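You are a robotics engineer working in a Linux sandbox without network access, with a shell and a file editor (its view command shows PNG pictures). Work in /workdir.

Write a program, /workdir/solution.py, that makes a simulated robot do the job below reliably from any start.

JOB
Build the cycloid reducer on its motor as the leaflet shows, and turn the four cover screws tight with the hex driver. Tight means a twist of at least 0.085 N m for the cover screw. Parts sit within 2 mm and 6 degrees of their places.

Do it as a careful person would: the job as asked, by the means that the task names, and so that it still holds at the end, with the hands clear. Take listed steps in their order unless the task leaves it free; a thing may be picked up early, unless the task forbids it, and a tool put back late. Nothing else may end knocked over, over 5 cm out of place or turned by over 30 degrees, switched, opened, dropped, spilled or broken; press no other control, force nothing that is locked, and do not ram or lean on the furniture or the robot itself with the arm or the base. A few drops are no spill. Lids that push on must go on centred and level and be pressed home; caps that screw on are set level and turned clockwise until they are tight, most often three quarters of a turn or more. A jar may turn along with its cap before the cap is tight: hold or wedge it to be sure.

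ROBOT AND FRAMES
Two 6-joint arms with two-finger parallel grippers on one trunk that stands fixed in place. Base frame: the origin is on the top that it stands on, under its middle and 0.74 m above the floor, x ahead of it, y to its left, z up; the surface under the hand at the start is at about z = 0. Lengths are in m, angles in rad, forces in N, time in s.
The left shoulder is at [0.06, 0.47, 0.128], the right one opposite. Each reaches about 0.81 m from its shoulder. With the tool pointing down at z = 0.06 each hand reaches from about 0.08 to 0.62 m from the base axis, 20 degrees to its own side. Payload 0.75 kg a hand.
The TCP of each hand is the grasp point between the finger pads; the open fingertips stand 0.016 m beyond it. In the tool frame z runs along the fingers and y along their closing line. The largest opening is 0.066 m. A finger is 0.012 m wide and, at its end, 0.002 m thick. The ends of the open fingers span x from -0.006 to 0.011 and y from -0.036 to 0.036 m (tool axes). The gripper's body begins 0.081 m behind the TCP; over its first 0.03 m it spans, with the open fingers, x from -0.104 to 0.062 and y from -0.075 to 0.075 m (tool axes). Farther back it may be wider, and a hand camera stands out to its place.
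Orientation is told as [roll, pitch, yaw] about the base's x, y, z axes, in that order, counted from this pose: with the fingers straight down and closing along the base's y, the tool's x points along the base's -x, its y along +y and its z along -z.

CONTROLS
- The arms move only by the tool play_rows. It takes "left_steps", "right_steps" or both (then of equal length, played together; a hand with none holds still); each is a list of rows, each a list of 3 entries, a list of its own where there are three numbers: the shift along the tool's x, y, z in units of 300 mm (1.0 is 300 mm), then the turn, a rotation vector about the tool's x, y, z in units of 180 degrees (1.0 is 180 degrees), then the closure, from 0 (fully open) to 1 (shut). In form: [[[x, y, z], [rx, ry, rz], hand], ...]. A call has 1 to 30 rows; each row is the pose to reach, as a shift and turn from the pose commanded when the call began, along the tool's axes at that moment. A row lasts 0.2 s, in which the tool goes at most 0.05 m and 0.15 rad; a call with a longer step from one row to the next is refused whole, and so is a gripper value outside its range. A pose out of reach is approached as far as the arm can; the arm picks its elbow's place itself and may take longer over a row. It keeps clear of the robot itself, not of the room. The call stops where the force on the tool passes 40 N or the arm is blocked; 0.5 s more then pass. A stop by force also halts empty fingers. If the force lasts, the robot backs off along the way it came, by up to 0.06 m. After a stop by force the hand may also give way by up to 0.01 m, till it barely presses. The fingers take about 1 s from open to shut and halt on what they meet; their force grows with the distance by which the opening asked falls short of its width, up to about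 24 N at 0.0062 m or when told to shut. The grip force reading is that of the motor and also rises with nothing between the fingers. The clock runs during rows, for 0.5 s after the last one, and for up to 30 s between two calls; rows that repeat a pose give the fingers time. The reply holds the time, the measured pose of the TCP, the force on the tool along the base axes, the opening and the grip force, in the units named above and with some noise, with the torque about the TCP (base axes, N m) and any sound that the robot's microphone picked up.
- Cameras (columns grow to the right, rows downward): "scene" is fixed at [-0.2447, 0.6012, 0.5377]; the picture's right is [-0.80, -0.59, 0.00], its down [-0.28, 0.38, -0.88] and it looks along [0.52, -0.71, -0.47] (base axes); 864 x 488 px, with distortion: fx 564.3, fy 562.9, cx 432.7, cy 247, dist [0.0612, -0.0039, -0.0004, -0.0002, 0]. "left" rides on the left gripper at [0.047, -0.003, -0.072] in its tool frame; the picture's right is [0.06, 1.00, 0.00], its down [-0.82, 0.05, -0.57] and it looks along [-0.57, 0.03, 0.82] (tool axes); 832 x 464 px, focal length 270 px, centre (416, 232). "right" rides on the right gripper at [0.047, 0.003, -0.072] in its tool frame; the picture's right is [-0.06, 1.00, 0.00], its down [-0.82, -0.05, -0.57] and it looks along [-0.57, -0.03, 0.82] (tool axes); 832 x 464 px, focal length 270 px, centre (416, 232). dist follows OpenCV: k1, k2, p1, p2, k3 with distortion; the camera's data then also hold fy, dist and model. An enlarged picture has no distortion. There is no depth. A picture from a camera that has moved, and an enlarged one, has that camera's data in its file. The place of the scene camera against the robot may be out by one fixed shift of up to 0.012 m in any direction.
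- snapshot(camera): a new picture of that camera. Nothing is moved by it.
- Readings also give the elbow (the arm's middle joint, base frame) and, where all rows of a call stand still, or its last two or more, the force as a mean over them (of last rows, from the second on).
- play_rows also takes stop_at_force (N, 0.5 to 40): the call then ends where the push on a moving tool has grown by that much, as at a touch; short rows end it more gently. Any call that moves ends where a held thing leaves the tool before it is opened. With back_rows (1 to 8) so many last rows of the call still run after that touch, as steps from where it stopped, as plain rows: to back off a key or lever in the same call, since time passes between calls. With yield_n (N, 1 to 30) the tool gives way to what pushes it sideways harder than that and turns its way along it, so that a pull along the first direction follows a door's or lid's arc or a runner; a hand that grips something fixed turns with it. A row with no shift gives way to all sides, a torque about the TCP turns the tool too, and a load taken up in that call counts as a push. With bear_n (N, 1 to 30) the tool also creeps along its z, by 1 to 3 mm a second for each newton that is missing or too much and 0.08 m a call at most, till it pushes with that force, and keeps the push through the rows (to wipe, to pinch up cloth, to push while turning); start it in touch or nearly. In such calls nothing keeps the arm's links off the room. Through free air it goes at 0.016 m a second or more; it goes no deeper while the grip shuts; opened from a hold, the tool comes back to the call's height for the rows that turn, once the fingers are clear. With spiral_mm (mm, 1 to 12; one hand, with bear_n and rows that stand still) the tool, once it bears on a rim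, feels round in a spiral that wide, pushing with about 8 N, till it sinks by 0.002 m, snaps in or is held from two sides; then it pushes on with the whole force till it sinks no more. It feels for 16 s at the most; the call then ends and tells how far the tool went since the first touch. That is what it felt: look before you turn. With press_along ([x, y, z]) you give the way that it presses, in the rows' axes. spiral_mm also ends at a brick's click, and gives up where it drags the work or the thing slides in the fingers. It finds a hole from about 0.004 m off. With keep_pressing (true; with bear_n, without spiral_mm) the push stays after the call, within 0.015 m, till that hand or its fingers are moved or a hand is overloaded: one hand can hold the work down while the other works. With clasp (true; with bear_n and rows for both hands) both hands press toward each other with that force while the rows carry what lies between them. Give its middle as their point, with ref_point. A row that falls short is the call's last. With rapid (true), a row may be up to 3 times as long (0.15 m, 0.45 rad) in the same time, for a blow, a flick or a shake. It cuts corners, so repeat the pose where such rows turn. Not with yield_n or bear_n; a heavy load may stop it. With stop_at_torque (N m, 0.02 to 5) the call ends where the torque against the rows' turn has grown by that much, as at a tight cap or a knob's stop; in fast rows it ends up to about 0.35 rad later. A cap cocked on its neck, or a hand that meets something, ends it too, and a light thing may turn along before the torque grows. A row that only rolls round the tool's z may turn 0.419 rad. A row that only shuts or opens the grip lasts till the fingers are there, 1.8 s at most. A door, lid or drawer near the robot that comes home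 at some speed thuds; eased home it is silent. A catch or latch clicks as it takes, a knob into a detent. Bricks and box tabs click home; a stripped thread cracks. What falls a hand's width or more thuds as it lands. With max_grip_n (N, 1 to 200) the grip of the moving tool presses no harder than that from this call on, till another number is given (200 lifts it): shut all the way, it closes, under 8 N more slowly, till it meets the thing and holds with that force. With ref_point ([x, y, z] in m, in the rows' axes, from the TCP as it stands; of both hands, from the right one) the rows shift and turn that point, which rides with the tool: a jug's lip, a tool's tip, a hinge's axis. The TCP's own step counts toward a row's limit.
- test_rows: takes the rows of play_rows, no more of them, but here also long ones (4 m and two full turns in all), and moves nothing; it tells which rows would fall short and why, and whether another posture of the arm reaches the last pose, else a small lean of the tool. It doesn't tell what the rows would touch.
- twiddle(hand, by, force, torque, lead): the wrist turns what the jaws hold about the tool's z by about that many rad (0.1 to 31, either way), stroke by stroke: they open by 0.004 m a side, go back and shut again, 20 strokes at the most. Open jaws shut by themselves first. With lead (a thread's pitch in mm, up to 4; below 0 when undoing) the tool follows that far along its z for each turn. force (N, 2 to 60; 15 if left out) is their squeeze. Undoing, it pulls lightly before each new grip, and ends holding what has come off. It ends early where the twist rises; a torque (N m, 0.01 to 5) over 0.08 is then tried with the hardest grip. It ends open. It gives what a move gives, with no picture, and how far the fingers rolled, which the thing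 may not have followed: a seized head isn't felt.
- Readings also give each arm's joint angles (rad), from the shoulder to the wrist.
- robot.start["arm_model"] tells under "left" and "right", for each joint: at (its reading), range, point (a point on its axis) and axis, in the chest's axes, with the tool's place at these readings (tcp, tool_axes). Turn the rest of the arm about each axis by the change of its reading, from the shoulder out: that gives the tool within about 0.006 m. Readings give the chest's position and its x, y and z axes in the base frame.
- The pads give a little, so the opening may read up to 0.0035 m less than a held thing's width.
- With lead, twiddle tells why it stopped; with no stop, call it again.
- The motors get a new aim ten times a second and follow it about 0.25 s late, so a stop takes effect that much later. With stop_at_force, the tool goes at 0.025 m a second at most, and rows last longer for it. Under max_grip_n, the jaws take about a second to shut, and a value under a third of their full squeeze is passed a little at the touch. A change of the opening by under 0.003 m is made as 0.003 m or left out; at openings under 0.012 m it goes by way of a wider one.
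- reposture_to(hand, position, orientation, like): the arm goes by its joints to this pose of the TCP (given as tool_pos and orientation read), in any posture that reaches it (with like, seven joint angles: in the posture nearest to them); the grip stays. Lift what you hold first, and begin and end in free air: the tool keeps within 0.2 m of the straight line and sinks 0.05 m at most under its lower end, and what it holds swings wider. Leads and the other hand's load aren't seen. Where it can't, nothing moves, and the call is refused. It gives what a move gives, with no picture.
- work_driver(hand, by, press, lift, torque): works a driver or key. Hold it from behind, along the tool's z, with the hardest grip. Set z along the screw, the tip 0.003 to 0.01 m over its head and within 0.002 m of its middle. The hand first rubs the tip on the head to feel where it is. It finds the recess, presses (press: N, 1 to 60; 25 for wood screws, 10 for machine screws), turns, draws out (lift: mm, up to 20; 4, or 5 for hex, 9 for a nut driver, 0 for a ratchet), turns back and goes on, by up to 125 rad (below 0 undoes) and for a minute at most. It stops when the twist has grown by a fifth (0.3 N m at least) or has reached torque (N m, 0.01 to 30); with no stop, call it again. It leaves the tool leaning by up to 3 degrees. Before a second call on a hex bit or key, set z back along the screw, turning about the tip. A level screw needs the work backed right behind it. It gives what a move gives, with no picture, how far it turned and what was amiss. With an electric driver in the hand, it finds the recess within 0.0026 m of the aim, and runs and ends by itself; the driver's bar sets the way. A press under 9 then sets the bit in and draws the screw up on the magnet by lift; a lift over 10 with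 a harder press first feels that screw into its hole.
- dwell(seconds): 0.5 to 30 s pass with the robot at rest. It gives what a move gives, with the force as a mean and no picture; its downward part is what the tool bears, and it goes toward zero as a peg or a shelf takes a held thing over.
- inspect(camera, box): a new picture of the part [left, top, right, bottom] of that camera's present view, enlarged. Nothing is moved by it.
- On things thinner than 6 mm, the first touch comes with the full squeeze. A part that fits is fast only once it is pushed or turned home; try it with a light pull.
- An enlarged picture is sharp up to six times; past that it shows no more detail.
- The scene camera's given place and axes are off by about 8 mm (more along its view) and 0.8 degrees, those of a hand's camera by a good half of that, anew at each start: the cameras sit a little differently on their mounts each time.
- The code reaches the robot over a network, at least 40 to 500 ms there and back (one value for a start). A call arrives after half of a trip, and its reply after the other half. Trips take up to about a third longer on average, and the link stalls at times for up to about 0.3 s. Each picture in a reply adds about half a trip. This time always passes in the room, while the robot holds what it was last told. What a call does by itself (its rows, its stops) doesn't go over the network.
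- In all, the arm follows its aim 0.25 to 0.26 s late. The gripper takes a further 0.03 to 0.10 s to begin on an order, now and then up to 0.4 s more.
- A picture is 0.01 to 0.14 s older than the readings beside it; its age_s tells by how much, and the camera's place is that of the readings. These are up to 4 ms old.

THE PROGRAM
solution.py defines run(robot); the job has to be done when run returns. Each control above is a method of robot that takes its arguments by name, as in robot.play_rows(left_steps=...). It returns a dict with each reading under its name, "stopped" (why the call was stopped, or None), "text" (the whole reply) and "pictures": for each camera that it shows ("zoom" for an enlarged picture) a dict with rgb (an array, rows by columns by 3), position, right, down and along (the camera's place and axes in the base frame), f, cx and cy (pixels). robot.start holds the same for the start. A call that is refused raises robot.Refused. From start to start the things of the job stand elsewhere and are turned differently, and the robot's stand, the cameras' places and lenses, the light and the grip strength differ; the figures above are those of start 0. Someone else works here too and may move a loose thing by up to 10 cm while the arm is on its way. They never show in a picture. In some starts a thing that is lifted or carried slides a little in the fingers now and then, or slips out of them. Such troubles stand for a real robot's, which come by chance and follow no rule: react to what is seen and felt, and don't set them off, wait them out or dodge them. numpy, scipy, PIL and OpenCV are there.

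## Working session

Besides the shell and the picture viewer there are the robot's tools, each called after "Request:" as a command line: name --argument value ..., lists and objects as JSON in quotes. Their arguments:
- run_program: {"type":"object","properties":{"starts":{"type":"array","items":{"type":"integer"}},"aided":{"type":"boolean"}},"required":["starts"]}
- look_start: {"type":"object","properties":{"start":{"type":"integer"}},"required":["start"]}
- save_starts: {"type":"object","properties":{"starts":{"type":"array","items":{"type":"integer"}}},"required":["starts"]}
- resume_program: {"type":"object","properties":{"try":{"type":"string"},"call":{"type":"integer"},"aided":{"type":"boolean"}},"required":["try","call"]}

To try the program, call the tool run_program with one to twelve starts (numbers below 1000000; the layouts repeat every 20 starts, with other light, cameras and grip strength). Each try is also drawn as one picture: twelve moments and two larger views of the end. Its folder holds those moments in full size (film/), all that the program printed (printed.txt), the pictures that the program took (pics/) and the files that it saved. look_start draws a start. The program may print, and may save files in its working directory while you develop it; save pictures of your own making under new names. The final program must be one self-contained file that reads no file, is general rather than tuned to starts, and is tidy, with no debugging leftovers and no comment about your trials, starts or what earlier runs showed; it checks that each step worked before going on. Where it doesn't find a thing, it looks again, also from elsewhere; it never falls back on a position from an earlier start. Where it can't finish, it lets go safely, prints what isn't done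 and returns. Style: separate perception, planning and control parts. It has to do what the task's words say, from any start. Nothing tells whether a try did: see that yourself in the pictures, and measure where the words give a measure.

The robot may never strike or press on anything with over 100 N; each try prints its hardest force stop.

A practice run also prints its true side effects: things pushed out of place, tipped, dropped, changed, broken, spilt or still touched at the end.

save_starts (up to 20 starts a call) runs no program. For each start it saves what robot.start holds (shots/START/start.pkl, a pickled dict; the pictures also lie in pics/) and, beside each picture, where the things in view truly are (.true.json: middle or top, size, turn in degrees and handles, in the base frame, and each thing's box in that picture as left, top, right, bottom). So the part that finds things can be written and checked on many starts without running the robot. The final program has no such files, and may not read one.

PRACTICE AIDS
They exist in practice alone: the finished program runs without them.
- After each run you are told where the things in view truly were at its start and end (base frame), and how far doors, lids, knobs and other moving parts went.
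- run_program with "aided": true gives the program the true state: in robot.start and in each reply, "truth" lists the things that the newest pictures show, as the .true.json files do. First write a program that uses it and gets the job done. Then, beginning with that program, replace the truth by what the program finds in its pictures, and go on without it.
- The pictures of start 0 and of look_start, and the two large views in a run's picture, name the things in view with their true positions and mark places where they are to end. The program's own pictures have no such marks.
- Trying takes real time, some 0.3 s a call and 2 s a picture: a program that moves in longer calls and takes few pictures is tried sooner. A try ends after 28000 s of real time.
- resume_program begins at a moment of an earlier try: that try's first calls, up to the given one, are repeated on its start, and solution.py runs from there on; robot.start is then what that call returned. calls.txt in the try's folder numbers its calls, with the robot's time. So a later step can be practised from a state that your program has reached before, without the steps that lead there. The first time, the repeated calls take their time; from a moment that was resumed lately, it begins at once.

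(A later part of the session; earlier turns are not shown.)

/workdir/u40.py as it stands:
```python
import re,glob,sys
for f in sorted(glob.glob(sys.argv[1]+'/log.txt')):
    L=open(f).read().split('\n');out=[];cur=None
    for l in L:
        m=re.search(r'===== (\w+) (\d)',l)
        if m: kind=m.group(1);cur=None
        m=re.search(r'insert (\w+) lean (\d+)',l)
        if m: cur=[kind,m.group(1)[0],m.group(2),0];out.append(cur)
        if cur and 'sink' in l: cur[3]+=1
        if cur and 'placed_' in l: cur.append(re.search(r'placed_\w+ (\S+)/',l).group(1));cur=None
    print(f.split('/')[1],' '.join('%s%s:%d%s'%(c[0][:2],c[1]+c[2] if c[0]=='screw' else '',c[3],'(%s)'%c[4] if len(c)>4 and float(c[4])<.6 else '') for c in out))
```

Request:
run_program --starts '[140,141,143,145,146,148,152,156]' --aided true

```text
start 140: the program ran to its end; ended at 1470 s after 1031 calls; force stops 0; side effects: cy driver is still touched; picture: runs/073_start140/film.png
truly, at the start (base frame, m): ring roller middle [0.183, 0.009, 0.008], turned -119.0 degrees; ring roller middle [0.405, 0.018, 0.008], turned -40.0 degrees; ring roller middle [0.388, 0.07, 0.008], turned -125.0 degrees; ring roller middle [0.328, 0.235, 0.008], turned -75.0 degrees; ring roller middle [0.254, 0.136, 0.008], turned -164.0 degrees; ring roller middle [0.234, 0.077, 0.008], turned -177.0 degrees; ring roller middle [0.207, -0.044, 0.008], turned 114.0 degrees; eccentric cam middle [0.296, -0.213, 0.009], turned -127.0 degrees; cycloid disc middle [0.033, 0.133, 0.009], turned 170.0 degrees; output flange middle [0.355, 0.166, 0.025], turned -78.0 degrees; output bearing middle [0.393, -0.221, 0.006], turned 142.0 degrees; reducer cover middle [0.405, -0.466, 0.01],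 turned 152.0 degrees; cover screw middle [0.208, -0.103, 0.004], turned 89.0 degrees; cover screw middle [0.207, -0.171, 0.004], turned -77.0 degrees; cover screw middle [0.149, -0.162, 0.004], turned -70.0 degrees; cover screw middle [0.152, -0.059, 0.004], turned -171.0 degrees
truly, at the end (base frame, m): ring roller middle [0.339, -0.04, 0.068], turned -138.0 degrees; ring roller middle [0.277, -0.07, 0.068], turned -130.0 degrees; ring roller middle [0.301, -0.04, 0.068], turned -146.0 degrees; ring roller middle [0.363, -0.07, 0.068], turned 153.0 degrees; ring roller middle [0.32, -0.124, 0.068], turned 99.0 degrees; cycloid disc middle [0.32, -0.083, 0.069], turned 148.0 degrees; output flange middle [0.32, -0.08, 0.086], turned -151.0 degrees; output bearing middle [0.32, -0.08, 0.088], turned 156.0 degrees; reducer cover middle [0.321, -0.079, 0.096], turned 180.0 degrees; cover screw middle [0.268, -0.028, 0.094], turned -166.0 degrees; cover screw middle [0.372, -0.028, 0.094], turned -48.0 degrees; stubby hex driver middle [0.284, -0.305, 0.114], turned -90.0 degrees; leaflet middle [0.577, -0.01, 0.133], turned -90.0 degrees
Trying again, since no way to bring the roller to its seat
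Trying again, since the roller is not where it was seen
Trying again, since a screw's head is not to be seen
Trying again, since a screw's head is not to be seen
Trying again, since a screw's head is not to be seen
Trying again, since a screw's head is not to be seen
Trying again, since a screw's head is not to be seen
Trying again, since the driver does not go down in its stand
Trying again, since the driver does not go down in its stand
Trying again, since the driver does not go down in its stand
Trying again, since the driver does not go down in its stand
Not done: 4 screws not tight; the driver still in the hand
calls 1031 sim 1470 real 1716 troubles 11

start 141: the program ran to its end; ended at 1623 s after 1055 calls; force stops 1, the hardest at 45 N; side effects: none; picture: runs/073_start141/film.png
truly, at the start (base frame, m): ring roller middle [0.106, 0.341, 0.008], turned -65.0 degrees; ring roller middle [0.3, 0.196, 0.008], turned 143.0 degrees; ring roller middle [0.121, 0.119, 0.008], turned 72.0 degrees; ring roller middle [0.175, 0.146, 0.008], turned -127.0 degrees; ring roller middle [0.389, 0.178, 0.008], turned 81.0 degrees; ring roller middle [0.285, -0.041, 0.008], turned -165.0 degrees; ring roller middle [0.39, 0.3, 0.008], turned 36.0 degrees; eccentric cam middle [0.129, 0.072, 0.009], turned 150.0 degrees; cycloid disc middle [0.037, 0.204, 0.009], turned -173.0 degrees; output flange middle [0.221, 0.356, 0.025], turned 56.0 degrees; output bearing middle [0.353, -0.18, 0.006], turned 85.0 degrees; reducer cover middle [0.37, -0.313, 0.01], turned -113.0 degrees; cover screw middle [0.093, -0.04, 0.004], turned -166.0 degrees; cover screw middle [0.196, -0.077, 0.004], turned -14.0 degrees; cover screw middle [0.171, -0.219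, 0.004], turned -72.0 degrees; cover screw middle [0.378, 0.037, 0.004], turned 63.0 degrees
truly, at the end (base frame, m): ring roller middle [0.313, 0.08, 0.068], turned 127.0 degrees; ring roller middle [0.289, 0.11, 0.068], turned -113.0 degrees; ring roller middle [0.304, 0.043, 0.068], turned 49.0 degrees; ring roller middle [0.27, 0.026, 0.068], turned -143.0 degrees; ring roller middle [0.227, 0.08, 0.068], turned -10.0 degrees; cycloid disc middle [0.27, 0.067, 0.069], turned -150.0 degrees; output flange middle [0.27, 0.07, 0.086], turned 29.0 degrees; output bearing middle [0.27, 0.07, 0.088], turned 114.0 degrees; reducer cover middle [0.27, 0.071, 0.096], turned 0.0 degrees; cover screw middle [0.322, 0.018, 0.094], turned -15.0 degrees; cover screw middle [0.218, 0.122, 0.094], turned -135.0 degrees; cover screw middle [0.171, -0.219, 0.004], turned -72.0 degrees; cover screw middle [0.322, 0.122, 0.094], turned 29.0 degrees; stubby hex driver middle [0.235, -0.155, 0.067], turned -90.0 degrees
Trying again, since the roller is not where it was seen
Trying again, since the screw is not on its seat
Trying again, since no way to bring the screw to its seat
Trying again, since no way to bring the screw to its seat
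Trying again, since no way to bring the screw to its seat
Trying again, since no way to bring the screw to its seat
Trying again, since no way to bring the screw to its seat
Trying again, since no way to bring the screw to its seat
Trying again, since no way to bring the screw to its seat
Trying again, since no way to bring the screw to its seat
Trying again, since no way to bring the screw to its seat
Trying again, since no way to bring the screw to its seat
Not done: 1 of 4 screw not fitted; 4 screws not tight
calls 1055 sim 1623 real 1660 troubles 12

start 143: the program ran to its end; ended at 3250 s after 2040 calls; force stops 1, the hardest at 40 N; side effects: none; picture: runs/073_start143/film.png
truly, at the start (base frame, m): ring roller middle [0.419, 0.41, 0.008], turned 80.0 degrees; ring roller middle [0.221, -0.023, 0.008], turned -75.0 degrees; ring roller middle [0.357, 0.212, 0.008], turned 108.0 degrees; ring roller middle [0.159, 0.255, 0.008], turned 46.0 degrees; ring roller middle [0.405, 0.343, 0.008], turned -162.0 degrees; ring roller middle [0.162, 0.217, 0.008], turned -76.0 degrees; ring roller middle [0.252, 0.263, 0.008], turned 131.0 degrees; eccentric cam middle [0.225, 0.208, 0.009], turned 23.0 degrees; cycloid disc middle [0.038, 0.145, 0.009], turned -111.0 degrees; output flange middle [0.484, 0.352, 0.025], turned 58.0 degrees; output bearing middle [0.346, -0.137, 0.006], turned -134.0 degrees; reducer cover middle [0.31, -0.337, 0.01], turned -169.0 degrees; cover screw middle [0.125, -0.284, 0.004], turned -138.0 degrees; cover screw middle [0.073, 0.055, 0.004], turned 160.0 degrees; cover screw middle [0.196, -0.119, 0.008], turned 100.0 degrees; cover screw middle [0.131, -0.201, 0.004], turned 19.0 degrees
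truly, at the end (base frame, m): ring roller middle [0.339, 0.06, 0.068], turned 35.0 degrees; ring roller middle [0.32, -0.024, 0.068], turned -90.0 degrees; ring roller middle [0.355, -0.007, 0.068], turned 91.0 degrees; ring roller middle [0.363, 0.03, 0.068], turned 168.0 degrees; ring roller middle [0.277, 0.03, 0.068], turned -73.0 degrees; ring roller middle [0.301, 0.06, 0.068], turned 118.0 degrees; eccentric cam middle [0.32, 0.017, 0.069], turned -91.0 degrees; cycloid disc middle [0.32, 0.017, 0.069], turned -90.0 degrees; output flange middle [0.32, 0.02, 0.086], turned 30.0 degrees; output bearing middle [0.32, 0.02, 0.088], turned -180.0 degrees; reducer cover middle [0.32, 0.02, 0.096], turned -90.0 degrees; cover screw middle [0.372, 0.072, 0.088], turned 154.0 degrees; cover screw middle [0.372, -0.032, 0.088], turned 33.0 degrees; cover screw middle [0.268, -0.032, 0.088], turned 103.0 degrees; cover screw middle [0.268, 0.072, 0.088], turned -19.0 degrees; stubby hex driver middle [0.286, -0.205, 0.067], turned -89.0 degrees
The reducer is built and its screws are tight.
calls 2040 sim 3250 real 4004 troubles 0

start 145: the program ran to its end; ended at 764 s after 468 calls; force stops 0; side effects: none; picture: runs/073_start145/film.png
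truly, at the start (base frame, m): ring roller middle [0.321, 0.233, 0.008], turned 16.0 degrees; ring roller middle [0.159, 0.034, 0.008], turned -74.0 degrees; ring roller middle [0.413, 0.277, 0.008], turned -128.0 degrees; ring roller middle [0.094, 0.271, 0.008], turned -47.0 degrees; ring roller middle [0.526, 0.301, 0.008], turned -159.0 degrees; ring roller middle [0.37, -0.173, 0.008], turned -106.0 degrees; ring roller middle [0.187, 0.229, 0.008], turned -39.0 degrees; eccentric cam middle [0.475, -0.112, 0.009], turned 21.0 degrees; cycloid disc middle [0.306, 0.147, 0.009], turned -134.0 degrees; output flange middle [0.419, 0.125, 0.025], turned 80.0 degrees; output bearing middle [0.404, -0.262, 0.006], turned 171.0 degrees; reducer cover middle [0.505, -0.451, 0.01], turned -21.0 degrees; cover screw middle [0.157, -0.08, 0.004], turned -146.0 degrees; cover screw middle [0.416, -0.169, 0.004], turned -49.0 degrees; cover screw middle [0.258, 0.056, 0.004], turned 34.0 degrees; cover screw middle [0.236, -0.1, 0.004], turned -67.0 degrees
truly, at the end (base frame, m): ring roller middle [0.321, 0.233, 0.008], turned 16.0 degrees; ring roller middle [0.159, 0.034, 0.008], turned -74.0 degrees; ring roller middle [0.413, 0.277, 0.008], turned -128.0 degrees; ring roller middle [0.094, 0.271, 0.008], turned -47.0 degrees; ring roller middle [0.526, 0.301, 0.008], turned -159.0 degrees; ring roller middle [0.37, -0.173, 0.008], turned -106.0 degrees; ring roller middle [0.187, 0.229, 0.008], turned -39.0 degrees; eccentric cam middle [0.475, -0.112, 0.009], turned 21.0 degrees; cycloid disc middle [0.306, 0.147, 0.009], turned -134.0 degrees; output flange middle [0.419, 0.125, 0.025], turned 80.0 degrees; output bearing middle [0.404, -0.262, 0.006],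 turned 171.0 degrees; reducer cover middle [0.505, -0.451, 0.01], turned -21.0 degrees; cover screw middle [0.157, -0.08, 0.004], turned -146.0 degrees; cover screw middle [0.416, -0.169, 0.004], turned -49.0 degrees; cover screw middle [0.258, 0.056, 0.004], turned 34.0 degrees; cover screw middle [0.236, -0.1, 0.004], turned -67.0 degrees
Trying again, since the motor, the driver, the rack or the leaflet was not found
Trying again, since the motor, the driver, the rack or the leaflet was not found
Trying again, since the motor, the driver, the rack or the leaflet was not found
Not done: 7 of 7 roller not fitted; 1 of 1 cam not fitted; 1 of 1 disc not fitted; 1 of 1 flange not fitted; 1 of 1 bearing not fitted; 1 of 1 cover not fitted; 4 of 4 screw not fitted; 4 screws not tight; the cam not set true
calls 468 sim 764 real 668 troubles 3

start 146: the program ran to its end; ended at 3386 s after 1920 calls; force stops 2, the hardest at 41 N; side effects: none; picture: runs/073_start146/film.png
truly, at the start (base frame, m): ring roller middle [0.41, -0.139, 0.008], turned 43.0 degrees; ring roller middle [0.422, 0.015, 0.008], turned -27.0 degrees; ring roller middle [0.244, 0.181, 0.008], turned 141.0 degrees; ring roller middle [0.241, 0.374, 0.008], turned -71.0 degrees; ring roller middle [0.398, 0.234, 0.008], turned 22.0 degrees; ring roller middle [0.193, 0.074, 0.008], turned -14.0 degrees; ring roller middle [0.103, 0.302, 0.008], turned -104.0 degrees; eccentric cam middle [0.293, 0.143, 0.009], turned -105.0 degrees; cycloid disc middle [0.389, 0.133, 0.009], turned -152.0 degrees; output flange middle [0.128, -0.039, 0.025], turned -52.0 degrees; output bearing middle [0.403, -0.212, 0.006], turned 159.0 degrees; reducer cover middle [0.255, -0.459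, 0.01], turned 54.0 degrees; cover screw middle [0.265, -0.182, 0.004], turned 108.0 degrees; cover screw middle [0.203, -0.046, 0.004], turned -63.0 degrees; cover screw middle [0.543, -0.266, 0.004], turned 77.0 degrees; cover screw middle [0.4, -0.314, 0.004], turned 26.0 degrees
truly, at the end (base frame, m): ring roller middle [0.32, -0.074, 0.068], turned 58.0 degrees; ring roller middle [0.286, -0.058, 0.068], turned -41.0 degrees; ring roller middle [0.339, 0.01, 0.068], turned 141.0 degrees; ring roller middle [0.301, 0.01, 0.068], turned -101.0 degrees; ring roller middle [0.363, -0.02, 0.068], turned -5.0 degrees; ring roller middle [0.354, -0.057, 0.068], turned -27.0 degrees; ring roller middle [0.277, -0.02, 0.068], turned -104.0 degrees; eccentric cam middle [0.32, -0.033, 0.069], turned -89.0 degrees; cycloid disc middle [0.32, -0.033, 0.069], turned -150.0 degrees; output flange middle [0.32, -0.03, 0.086], turned -30.0 degrees; output bearing middle [0.32, -0.03, 0.088], turned -170.0 degrees; reducer cover middle [0.32, -0.03, 0.096], turned 90.0 degrees; cover screw middle [0.268, -0.082, 0.088], turned -38.0 degrees; cover screw middle [0.372, -0.082, 0.088], turned 57.0 degrees; stubby hex driver middle [0.285, -0.255, 0.067], turned -90.0 degrees
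Trying again, since stopped in row 2 (right hand): the force on the tool passed its limit at 40 N (the readings are from after the stop); the commanded pose is now the measured one
Trying again, since the bit sticks in a screw
The reducer is built and its screws are tight.
calls 1920 sim 3386 real 3998 troubles 2

start 148: the program ran to its end; ended at 2363 s after 1501 calls; force stops 1, the hardest at 40 N; side effects: none; picture: runs/073_start148/film.png
truly, at the start (base frame, m): ring roller middle [0.392, 0.075, 0.008], turned -104.0 degrees; ring roller middle [0.267, 0.346, 0.008], turned -107.0 degrees; ring roller middle [0.084, -0.094, 0.008], turned -128.0 degrees; ring roller middle [0.214, 0.353, 0.008], turned 39.0 degrees; ring roller middle [0.164, 0.076, 0.008], turned 168.0 degrees; ring roller middle [0.016, 0.081, 0.008], turned 115.0 degrees; ring roller middle [0.309, 0.133, 0.008], turned -64.0 degrees; eccentric cam middle [0.143, -0.019, 0.009], turned -31.0 degrees; cycloid disc middle [0.34, 0.252, 0.009], turned 97.0 degrees; output flange middle [0.243, 0.127, 0.025], turned -100.0 degrees; output bearing middle [-0.003, -0.172, 0.006], turned 112.0 degrees; reducer cover middle [0.395, -0.369, 0.01], turned -136.0 degrees; cover screw middle [0.379, 0.041, 0.004], turned 98.0 degrees; cover screw middle [0.075, -0.319, 0.004], turned -19.0 degrees; cover screw middle [0.39, -0.123, 0.004], turned -54.0 degrees; cover screw middle [0.119, -0.133, 0.004], turned 164.0 degrees
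truly, at the end (base frame, m): ring roller middle [0.313, -0.02, 0.068], turned -114.0 degrees; ring roller middle [0.251, 0.01, 0.068], turned -136.0 degrees; ring roller middle [0.27, -0.074, 0.068], turned -158.0 degrees; ring roller middle [0.227, -0.02, 0.068], turned 7.0 degrees; ring roller middle [0.304, -0.058, 0.068], turned 153.0 degrees; ring roller middle [0.235, -0.057, 0.068], turned 130.0 degrees; ring roller middle [0.289, 0.01, 0.068], turned -79.0 degrees; cycloid disc middle [0.27, -0.033, 0.069], turned 90.0 degrees; output flange middle [0.27, -0.03, 0.086], turned -90.0 degrees; reducer cover middle [0.27, -0.03, 0.096], turned -90.0 degrees; cover screw middle [0.218, -0.082, 0.088], turned 115.0 degrees; cover screw middle [0.322, -0.082, 0.088], turned 157.0 degrees; cover screw middle [0.218, 0.022, 0.088], turned 122.0 degrees; cover screw middle [0.322, 0.022, 0.088], turned 155.0 degrees; stubby hex driver middle [0.235, -0.255, 0.067], turned -90.0 degrees
The reducer is built and its screws are tight.
calls 1501 sim 2363 real 2868 troubles 0

start 152: the program ran to its end; ended at 1749 s after 974 calls; force stops 1, the hardest at 43 N; side effects: none; picture: runs/073_start152/film.png
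truly, at the start (base frame, m): ring roller middle [0.287, 0.0, 0.008], turned -34.0 degrees; ring roller middle [0.481, -0.022, 0.008], turned -25.0 degrees; ring roller middle [0.226, -0.054, 0.008], turned -169.0 degrees; ring roller middle [0.424, 0.402, 0.008], turned 126.0 degrees; ring roller middle [0.299, 0.145, 0.008], turned 132.0 degrees; ring roller middle [0.28, 0.22, 0.008], turned 32.0 degrees; ring roller middle [0.543, 0.221, 0.008], turned -66.0 degrees; eccentric cam middle [0.254, 0.087, 0.009], turned 145.0 degrees; cycloid disc middle [0.412, 0.285, 0.009], turned -79.0 degrees; output flange middle [0.415, 0.141, 0.025], turned -63.0 degrees; output bearing middle [0.213, 0.006, 0.006], turned -86.0 degrees; reducer cover middle [0.454, -0.402, 0.01], turned -144.0 degrees; cover screw middle [0.163, -0.358, 0.004], turned -154.0 degrees; cover screw middle [0.348, 0.084, 0.004], turned -24.0 degrees; cover screw middle [0.131, -0.011, 0.004], turned 112.0 degrees; cover screw middle [0.399, -0.149, 0.004], turned -169.0 degrees
truly, at the end (base frame, m): ring roller middle [0.404, -0.057, 0.068], turned -46.0 degrees; ring roller middle [0.335, -0.057, 0.068], turned 83.0 degrees; ring roller middle [0.37, -0.074, 0.068], turned 174.0 degrees; ring roller middle [0.327, -0.02, 0.068], turned 81.0 degrees; ring roller middle [0.389, 0.01, 0.068], turned 161.0 degrees; ring roller middle [0.351, 0.01, 0.068], turned 9.0 degrees; ring roller middle [0.413, -0.02, 0.068], turned -97.0 degrees; eccentric cam middle [0.37, -0.033, 0.069], turned -92.0 degrees; cycloid disc middle [0.37, -0.032, 0.069], turned -150.0 degrees; output flange middle [0.37, -0.03, 0.086], turned -90.0 degrees; output bearing middle [0.37, -0.03, 0.088], turned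 -101.0 degrees; reducer cover middle [0.37, -0.03, 0.096], turned -90.0 degrees; cover screw middle [0.422, -0.082, 0.094], turned -86.0 degrees; cover screw middle [0.348, 0.084, 0.004], turned -24.0 degrees; cover screw middle [0.422, 0.022, 0.094], turned 80.0 degrees; cover screw middle [0.318, 0.022, 0.094], turned 141.0 degrees
Trying again, since the roller is not where it was seen
Trying again, since no screw is to be seen
Trying again, since no screw is to be seen
Trying again, since no screw is to be seen
Trying again, since no screw is to be seen
Trying again, since no screw is to be seen
Trying again, since no screw is to be seen
Trying again, since no screw is to be seen
Trying again, since no screw is to be seen
Trying again, since no screw is to be seen
Trying again, since no screw is to be seen
Not done: 1 of 4 screw not fitted; 4 screws not tight
calls 974 sim 1749 real 1733 troubles 11

start 156: the program ran to its end; ended at 2464 s after 1228 calls; force stops 1, the hardest at 40 N; side effects: none; picture: runs/073_start156/film.png
truly, at the start (base frame, m): ring roller middle [0.298, 0.286, 0.008], turned -166.0 degrees; ring roller middle [0.267, 0.397, 0.008], turned 29.0 degrees; ring roller middle [0.247, 0.438, 0.008], turned 48.0 degrees; ring roller middle [0.462, 0.224, 0.008], turned 119.0 degrees; ring roller middle [0.206, 0.466, 0.008], turned 140.0 degrees; ring roller middle [0.386, 0.189, 0.008], turned 130.0 degrees; eccentric cam middle [0.312, 0.225, 0.009], turned 43.0 degrees; cycloid disc middle [0.407, 0.297, 0.009], turned 110.0 degrees; output flange middle [0.425, -0.075, 0.025], turned -156.0 degrees; reducer cover middle [0.372, -0.286, 0.01], turned 97.0 degrees; cover screw middle [0.388, -0.177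, 0.004], turned -137.0 degrees; cover screw middle [0.491, 0.175, 0.004], turned 63.0 degrees; cover screw middle [0.246, 0.107, 0.004], turned -162.0 degrees; cover screw middle [0.439, -0.15, 0.004], turned -11.0 degrees; stubby hex driver middle [0.335, -0.155, 0.067], turned -90.0 degrees; leaflet middle [0.634, 0.07, 0.133], turned -90.0 degrees
truly, at the end (base frame, m): ring roller middle [0.389, 0.11, 0.068], turned 179.0 degrees; ring roller middle [0.351, 0.109, 0.068], turned -18.0 degrees; ring roller middle [0.327, 0.08, 0.068], turned 3.0 degrees; ring roller middle [0.37, 0.026, 0.068], turned 90.0 degrees; ring roller middle [0.335, 0.042, 0.068], turned 138.0 degrees; ring roller middle [0.404, 0.043, 0.068], turned 110.0 degrees; ring roller middle [0.413, 0.08, 0.068], turned 70.0 degrees; eccentric cam middle [0.37, 0.067, 0.069], turned -90.0 degrees; cycloid disc middle [0.37, 0.067, 0.069], turned 90.0 degrees; output flange middle [0.37, 0.07, 0.086], turned -150.0 degrees; reducer cover middle [0.37, 0.07, 0.096], turned 0.0 degrees; cover screw middle [0.422, 0.018, 0.088], turned -4.0 degrees; cover screw middle [0.318, 0.018, 0.094], turned -18.0 degrees; cover screw middle [0.318, 0.122, 0.094], turned -163.0 degrees; cover screw middle [0.422, 0.122, 0.094], turned -132.0 degrees; stubby hex driver middle [0.335, -0.155, 0.067], turned -91.0 degrees
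Trying again, since the screw is not under the fingers
Trying again, since the fingers met something above the driver
Trying again, since the fingers met something above the driver
Trying again, since the fingers met something above the driver
Trying again, since a pose is beyond the right arm's reach
Trying again, since a pose is beyond the right arm's reach
Not done: 4 screws not tight
calls 1228 sim 2464 real 2521 troubles 6
```

```bash
cd /workdir
python3 u40.py 'runs/073*' | cut -c1-200; grep -n "tighten" -A200 runs/073_start140/log.txt | grep -v held_driver | cut -c1-150 | head -44; grep -v "_motor" runs/073_start145/log.txt | cut -c1-200 | head -12; grep -c _motor runs/073_start145/log.txt; grep _motor runs/073_start145/log.txt | head -5 | cut -c1-120
```

```text
073_start140 ro:1 ro:1 ro:1 ro:1 ro:1 ro:1 ro:1 ca:1 di:1 fl:2 be:1 co:1 scr51:2 scr52:3 scr51:5 scr48:2
073_start141 ro:1 ro:1 ro:1 ro:1 ro:1 ro:1 ro:1 ca:1 di:1 fl:1 be:1 co:1 scr49:1 scl0:2 scl49:1 scr49:1
073_start143 ro:1 ro:1 ro:1 ro:1 ro:1 ro:1 ro:1 ca:1 di:1 fl:1 be:1 co:1 scl50:1 scr50:1 scl49:1 scr49:1
073_start145 
073_start146 ro:1 ro:1 ro:1 ro:1 ro:1 ro:1 ro:1 ca:1 di:1 fl:1 be:1 co:1 scr55:2 scl49:1 scl50:2 scl49:1 scr49:1
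073_start148 ro:1 ro:1 ro:1 ro:1 ro:1 ro:1 ro:1 ca:2 di:1 fl:1 be:1 co:1 scr49:1 scr49:1 scr50:1 scl50:1
073_start152 ro:1 ro:1 ro:1 ro:1 ro:1 ro:1 ro:1 ca:1 di:1 fl:1 be:1 co:1 scr49:1 scl50:1 scr50:2
073_start156 ro:1 ro:1 ro:1 ro:1 ro:1 ro:1 ro:1 ca:1 di:1 fl:1(0.59) be:1 co:1 scr49:1 scr49:1 scl43:1 scl56:1
315:[851 1226s] tighten ===== 4 left
316-[854 1233s]  139_fallen_driver 0.83/414 [ 1.4 -3.   0.4  0.  -0.1  0.4]  0.1s
317-[854 1233s]  take right driver at [ 288. -304.   67.] lean 15 cost 0.0
318-[857 1238s]   140_resting_driver 0.56/590 [ 0.3  0.1 -0.8  0.4 -0.3 -0. ]  0.1s
319-[860 1244s]   sink -> [ 1.8  1.8  2.1  0.3 -0.4 -0.1] trim [ -5.1  -5.9 -17.4]
320-[880 1268s]   lower -> [ 3.1  6.   2.5  0.4 -0.   0.1] F[-0.6, 0.0, 0.1]
321-[882 1272s]  take -> w 25.8
324-[886 1275s]   143_assembly 0.57/1589 [-0.1  0.4 -0.4 -0.   0.4 -0. ]  0.3s
325-[887 1275s]   144_seated_screw 0.86/193 [-0.  -0.1  6.3 -0.2 -1.   0. ] true-err [ 1.2  2.5 -0.8] tilt 0 0.0s
326-[887 1275s]  sight -> left 6.3 T [0.105]
327-[892 1290s]  peck yaw 409 ([-5]) aim [0. 0.] poised [1.1 1.4] tip [1.2 2.8 5.9] OUT left 6.3 T [0.105] held [ 1.   1.5  3.3  1.3 -0.8 -0.3] Q0.08 
329-[898 1298s]  peck yaw 405 ([-9]) aim [ 0.  -0.2] poised [ 0.2 -0. ] tip [0.8 1.3 2.9] OUT left 6.3 T [0.105] held [-0.1  0.2  0.6  1.  -0.4 -0.5] 
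332-[903 1302s]   148_assembly 0.55/1634 [ 0.   0.2 -0.3 -0.1  0.4 -0.1]  0.3s
333-[904 1302s]   149_seated_screw 0.56/194 [-0.1 -0.2  6.4 -0.2 -0.9  0. ] true-err [ 1.3  2.2 -0.7] tilt 0 0.1s
334-[904 1302s] TROUBLE Trouble("a screw's head is not to be seen")
335:[904 1302s] tighten ===== 4 left
337-[907 1305s]   151_assembly 0.57/1649 [-0.4  0.3 -0.5 -0.   0.4 -0.1]  0.3s
338-[908 1305s]   152_seated_screw 0.58/194 [-0.1 -0.2  6.1 -0.4 -0.9  0. ] true-err [ 0.8  2.4 -1. ] tilt 0 0.1s
339-[908 1305s] TROUBLE Trouble("a screw's head is not to be seen")
340:[908 1305s] tighten ===== 4 left
342-[911 1308s]   154_assembly 0.57/1638 [ 0.   0.5 -0.5 -0.   0.4 -0.1]  0.3s
343-[912 1308s]   155_seated_screw 0.55/193 [-0.1 -0.1  5.8 -0.6 -1.1  0. ] true-err [ 1.3  2.7 -1.4] tilt 0 0.1s
344-[912 1308s] TROUBLE Trouble("a screw's head is not to be seen")
345:[912 1308s] tighten ===== 4 left
347-[915 1310s]   157_assembly 0.56/1637 [-0.2  0.3 -0.7 -0.   0.4 -0.1]  0.3s
348-[916 1310s]   158_seated_screw 0.59/193 [-0.1  0.   5.5 -0.7 -1.2  0. ] true-err [ 1.1  2.6 -1.9] tilt 0 0.0s
349-[916 1310s] TROUBLE Trouble("a screw's head is not to be seen")
350:[916 1310s] tighten ===== 4 left
352-[919 1313s]   160_assembly 0.55/1646 [ 0.1  0.4 -0.4 -0.1  0.4 -0. ]  0.3s
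353-[920 1313s]   161_seated_screw 0.62/193 [-0.1 -0.2  6.3 -0.4 -0.9  0. ] true-err [ 1.3  2.5 -0.8] tilt 0 0.0s
354-[920 1313s]  sight -> left 6.3 T [0.105]
355-[925 1328s]  peck yaw 408 ([2]) aim [0. 0.] poised [1.6 2.2] tip [0.8 1.7 0.4] OUT left 6.3 T [0.105] held [ 0.2  1.1 -1.8  1.  -0.3 -0.5] Q0.09 h
357-[931 1337s]  peck yaw 404 ([1]) aim [-0.2 -0.2] poised [0.6 0.6] tip [-1.   1.9  0.4] OUT left 6.3 T [0.105] held [ 0.3  1.2 -1.7  1.  -0.3 -0.5] 
360-[936 1341s]   165_assembly 0.57/1639 [ 0.2  0.3 -0.4 -0.1  0.4 -0.1]  0.3s
361-[937 1341s]   166_seated_screw 0.58/194 [-0.1 -0.1  6.1 -0.5 -0.9  0. ] true-err [ 1.4  2.4 -1.1] tilt 0 0.1s
362-[937 1341s] TROUBLE Trouble("a screw's head is not to be seen")
363-[937 1341s] stow 
366-[940 1345s]  169_hole 1.00/70 [-0.  0.  0.  0. -0.  0.]  0.0s
367-[940 1345s]  enter_stand seen-rest [-0.  0.  0.]
369-[951 1364s]  enter_stand -> shift [0. 0. 0.] tip [ 0.8  1.3 -5.6] hy 151
370-[960 1375s]  lower -> [ 1.6  2.2 12.7  0.  -0.1 -0.3] F[-6.2, -6.1, 19.2]
371-[960 1375s] TROUBLE Trouble('the driver does not go down in its stand')
372-[961 1377s] stow 
374-[964 1378s]  172_hole 1.00/70 [-0.1  0.1  0.   0.  -0.  -0. ]  0.0s
[5 8s] 001_fingers 0.99/168 [-2.6 -2.   0.3 -0.3 -0.4 -0.6]  0.1s
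[8 11s] 002_fingers 1.00/155 [-1.1  0.   6.2  0.2 -0.2  0.7]  0.1s
[44 72s] find_fixtures -> False {'unknown': ([0.0, 0.0], 0)}
[69 108s] find_fixtures -> False {'unknown': ([0.0, 0.0], 0)}
[107 171s] find_fixtures -> False {'unknown': ([0.0, 0.0], 0)}
[148 236s] find_fixtures -> False {'unknown': ([0.0, 0.0], 0)}
[148 236s] TROUBLE Trouble('the motor, the driver, the rack or the leaflet was not found')
[152 245s] 022_fingers 1.00/167 [-0.   0.   0.  -0.1 -0.1 -0. ]  0.1s
[155 249s] 023_fingers 1.00/155 [-0.  -0.   0.   0.1 -0.   0. ]  0.1s
[189 302s] find_fixtures -> False {'unknown': ([0.0, 0.0], 0)}
[231 371s] find_fixtures -> False {'unknown': ([0.0, 0.0], 0)}
[265 427s] find_fixtures -> False {'unknown': ([0.0, 0.0], 0)}
67
[35 48s] 003_motor 0.58/1307 [ 0.5 24.5 -6.5  0.8  2.2 -8.8]  3.3s
[38 58s] 004_motor 0.81/1194 [ -1.3 -30.   -9.1  -4.2  -5.2 -88.6]  2.9s
[40 64s] 005_motor 0.13/1260 [17.5 15.4 12.3  3.   1.6 -6.8]  0.3s
[42 68s] 006_motor 0.16/1187 [ -6.2 -13.4   1.9   3.9  -0.8  -6. ]  0.3s
[44 72s] 007_motor 0.14/1276 [-12.3 -10.1  -5.5   0.1  -0.9   0.7]  0.2s
```

```bash
cd /workdir && wc -l src/*.py && cat build.py && cat stub.py && ls runs | tail -12
```

```text
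   119 src/a_math.py
   259 src/b_vision.py
   163 src/c1_parts.py
   161 src/c2_spot.py
   141 src/c3_fit.py
    75 src/d_chain.py
    46 src/d_chain2.py
   128 src/e1_plan.py
   129 src/e2_scene.py
   229 src/e3_grasp.py
    52 src/e4_drive.py
   185 src/f_arm.py
   163 src/g_cell.py
   184 src/h_fit.py
   237 src/i_drive.py
    99 src/z_run.py
  2370 total
import glob,sys
src=''.join(open(f).read() for f in sorted(glob.glob('/workdir/src/*.py')))
open('/workdir/sol.py','w').write(src.rstrip()+'\n')
import sys; sys.path.insert(0,'/workdir'); import dev
def run(robot): dev.go(robot,max_trouble=14,max_real=8500,aims=0)
069_start137
070_start137
071_start7
072_start7
073_start140
073_start141
073_start143
073_start145
073_start146
073_start148
073_start152
073_start156
```

```bash
cd /workdir && cat src/g_cell.py
```

```text
# ======================================================================================
# Control: both arms in the scene, and going to look at things
# ======================================================================================


class Cell:
    """Both arms, what they know of the scene, and the hand poses at which something went wrong."""

    def __init__(self, robot):
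        self.arms = [Arm(robot, "left"), Arm(robot, "right")]
        self.scene, self.setbacks, self.active = Scene(), [], self.arms[0]

    def planner(self, thing):
        return Planner(self.scene, self.arms, thing, self.setbacks)

    def park(self, arm):
        if not arm.parked:
            self.active = arm
            home = pose([0.3, 0.44 * arm.chain.outward, 0.32], hand_rotation(0))
            arm.travel(self.scene.obstacles(arm.load), arm.posture(home))
            arm.parked = True

    def go(self, arm, angles):
        """Takes one arm to these joint angles, with the other out of its way."""
        self.park(self.arms[arm is self.arms[0]])
        self.active = arm
        arm.travel(self.scene.obstacles(arm.load), angles)


class Scout:
    """Takes the cameras to where they see what is needed, and keeps the scene up to date."""

    WIDE = [187, 0, 645, 255.4]
    FAR_VIEWS = [(0, -0.2, 0.27), (0.8, -0.1, 0.27), (-0.8, -0.1, 0.27), (0, -0.5, 0.29)]
    NEAR_VIEWS = [(0, -0.6, 0.19), (0.7, -0.5, 0.2), (1.2, -0.6, 0.19), (1.6, 0, 0.19), (0.5, 0.3, 0.2), (0, 0, 0.17),
                  (-0.5, 0.3, 0.2), (-1.6, 0, 0.19), (-1.2, -0.6, 0.19), (-0.7, -0.5, 0.2)]

    def __init__(self, cell):
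        self.cell, self.scene = cell, cell.scene
        self.calibration = Calibration([arm.chain for arm in cell.arms])
        self.surveys = 0

    def survey(self):
        """Pictures of the whole bench, each time from other places, as (arm, joint angles, view)."""
        aside, self.surveys = (0, 0.06, -0.03, 0.12)[self.surveys % 4], self.surveys + 1
        shots = []
        for arm in sorted(self.cell.arms, key=lambda arm: arm.parked):
            for angles in survey_postures(arm.chain, aside):
                self.cell.go(arm, angles)
                arm.grip(FULL_OPENING)
                view = arm.picture(self.WIDE)
                shots.append((arm, arm.angles, view))
        return shots

    @staticmethod
    def views(shots):
        """The views, placed by what is known of the arms by now."""
        for arm, angles, view in shots:
            view.camera = arm.chain.true_hand(angles) @ arm.mount
        return [view for _, _, view in shots]

    def find_mount(self, arm):
        for x, y in ((0.3, 0.44), (0.24, 0.3), (0.34, 0.34), (0.2, 0.2), (0.3, 0.2)):
            self.cell.go(arm, arm.posture(pose([x, y * arm.chain.outward, 0.32], hand_rotation(0, 0.15))))
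            if arm.find_mount():
                return
        raise Trouble("the %s camera doesn't make out its fingers" % arm.side)

    def calibrate(self, arm, motor, vantages):
        """Looks at the motor, believed to be at this pose, from several sides; tells how often it was made out."""
        shape, obstacles, before = motor_shape(), self.scene.obstacles(), self.calibration.count(arm.chain)
        for yaw, pitch, distance in vantages:
            rotation = hand_rotation(heading(motor[:3, 3] - arm.chain.shoulder) + yaw, pitch)
            angles = vantage(arm.chain, arm.mount, motor[:3, 3], rotation, distance)
            if strain(arm.chain, angles) < 0.5 and obstacles.arm_gap(arm.chain, angles, FULL_OPENING) > 0.015:
                self.cell.go(arm, angles)
                reach, sweep = ((0.055, 6.2), (0.02, 0.2), (0.008, 0.1))[min(self.calibration.count(arm.chain), 2)]
                view = arm.look(motor[:3, 3], 0.067 + reach)
                fit = fit_motor(view, shape, motor, reach, sweep)
                if fit.share > 0.45:
                    self.calibration.add(arm.chain, arm.angles, fit)
                    motor = self.calibration.motor
        return self.calibration.count(arm.chain) - before

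    def get_bearings(self):
        """Finds the cameras' seats, the arms' errors, the fixtures and the parts."""
        arms = self.cell.arms
        for arm in arms:
            self.find_mount(arm)
        for _ in range(4):
            shots = self.survey()
            for _, place in spot(self.views(shots), "motor")[:2]:
                for arm in sorted(arms, key=lambda arm: arm.parked):
                    if self.calibration.count(arm.chain) < 2:
                        known = self.calibration.motor
                        self.calibrate(arm, shifted(place, PLATE_HEIGHT * UP) if known is None else known, self.FAR_VIEWS)
            if all(self.calibration.count(arm.chain) for arm in arms) and self.scene.find_fixtures(self.views(shots)):
                break
        else:
            raise Trouble("the motor, the driver, the rack or the leaflet was not found")
        self.scene.fixtures["motor"] = self.calibration.motor
        if not all([self.calibrate(arm, self.calibration.motor, self.NEAR_VIEWS) for arm in arms]):
            raise Trouble("the motor was not made out from close by")
        self.scene.fixtures["motor"] = self.calibration.motor
        self.scene.find_fixtures(self.views(shots))
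        self.scene.find_parts(self.views(shots))

    def face(self, thing, preferred=None):
        """Takes an arm to where it has a free view of a thing; gives that arm."""
        kind, obstacles = thing.kind, self.scene.obstacles()
        pitches = (-0.75, -0.6, -0.45) if kind in (FLANGE, DRIVER) else (0, -0.2, 0.2, -0.4, 0.4, -0.6)
        point = obstacles.above(np.array([*thing.middle[:2], apply(thing.pose, kind.points)[:, 2].max()]))
        for arm in sorted(self.cell.arms, key=lambda arm: (arm is not preferred, norm(arm.chain.shoulder - point))):
            angles = choose_vantage(obstacles, arm, point, 0.13 + 1.2 * min(kind.size, 0.05), pitches, self.cell.setbacks)
            if angles is not None:
                self.cell.go(arm, angles)
                arm.grip(FULL_OPENING)
                return arm
        raise Trouble("no clear view of the %s" % kind.name)

    def observe(self, thing, preferred=None):
        """Measures the pose of a thing that rests somewhere."""
        kind = thing.kind
        fit = fit_fallen(self.face(thing, preferred).look(thing.middle, kind.size + 0.014), kind, thing.pose, 0.012)
        if fit.share < 0.55:
            thing.doubts += 1
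            raise Trouble("the %s is not where it was seen" % kind.name)
        thing.pose = shifted(fit.pose, max(-apply(fit.pose, kind.points)[:, 2].min(), 0) * UP)

    def check_hold(self, arm):
        """Measures how the load lies in the fingers."""
        kind = arm.load.kind
        view = arm.look(apply(arm.hand @ arm.held, kind.middle), kind.size + 0.008)
        for play in (1, 2.5, 5)[:3 if kind is DRIVER else 2]:
            fit = fit_held(view, kind, arm.hand, arm.held, play)
            if fit.share > (0.6 if kind is DRIVER else 0.7):
                break
        if fit.share < (0.42 if kind is FLANGE else 0.5):
            raise Trouble("the %s does not lie in the fingers as it should" % kind.name)
        arm.held = inverse(arm.hand) @ fit.pose

    @staticmethod
    def look_past_load(arm, point, radius):
        view = arm.look(point, radius)
        for block in placed(arm.load.kind.slabs, arm.hand @ arm.held) if arm.load else ():
            view.block(view.project(slab_points([block])), view.f / 150)
        return view

    def sight(self, arm, seat):
        """The pose of a seat on the motor, as this arm finds it in its present posture."""
        motor = self.scene.fixtures["motor"]
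        fit = fit_assembly(self.look_past_load(arm, apply(motor, seat[:3, 3]), 0.055), self.scene.assembly(), motor)
        return (fit.pose if fit.share > 0.4 and fit.count > 100 else motor) @ seat

    def sight_hole(self, arm, seat):
        """The pose of a screw's seat, going by the hole in the cover."""
        seen = self.sight(arm, seat)
        mouth = apply(seen, (COVER_TOP - seat[2, 3]) * UP)
        fit = fit_hole(self.look_past_load(arm, mouth, 0.012), mouth, 0.0012)
        shift = fit.pose[:3, 3] - mouth
        return shifted(seen, shift) if fit.share > 0.6 and fit.count > 20 and norm(shift) < 0.0018 else seen
```

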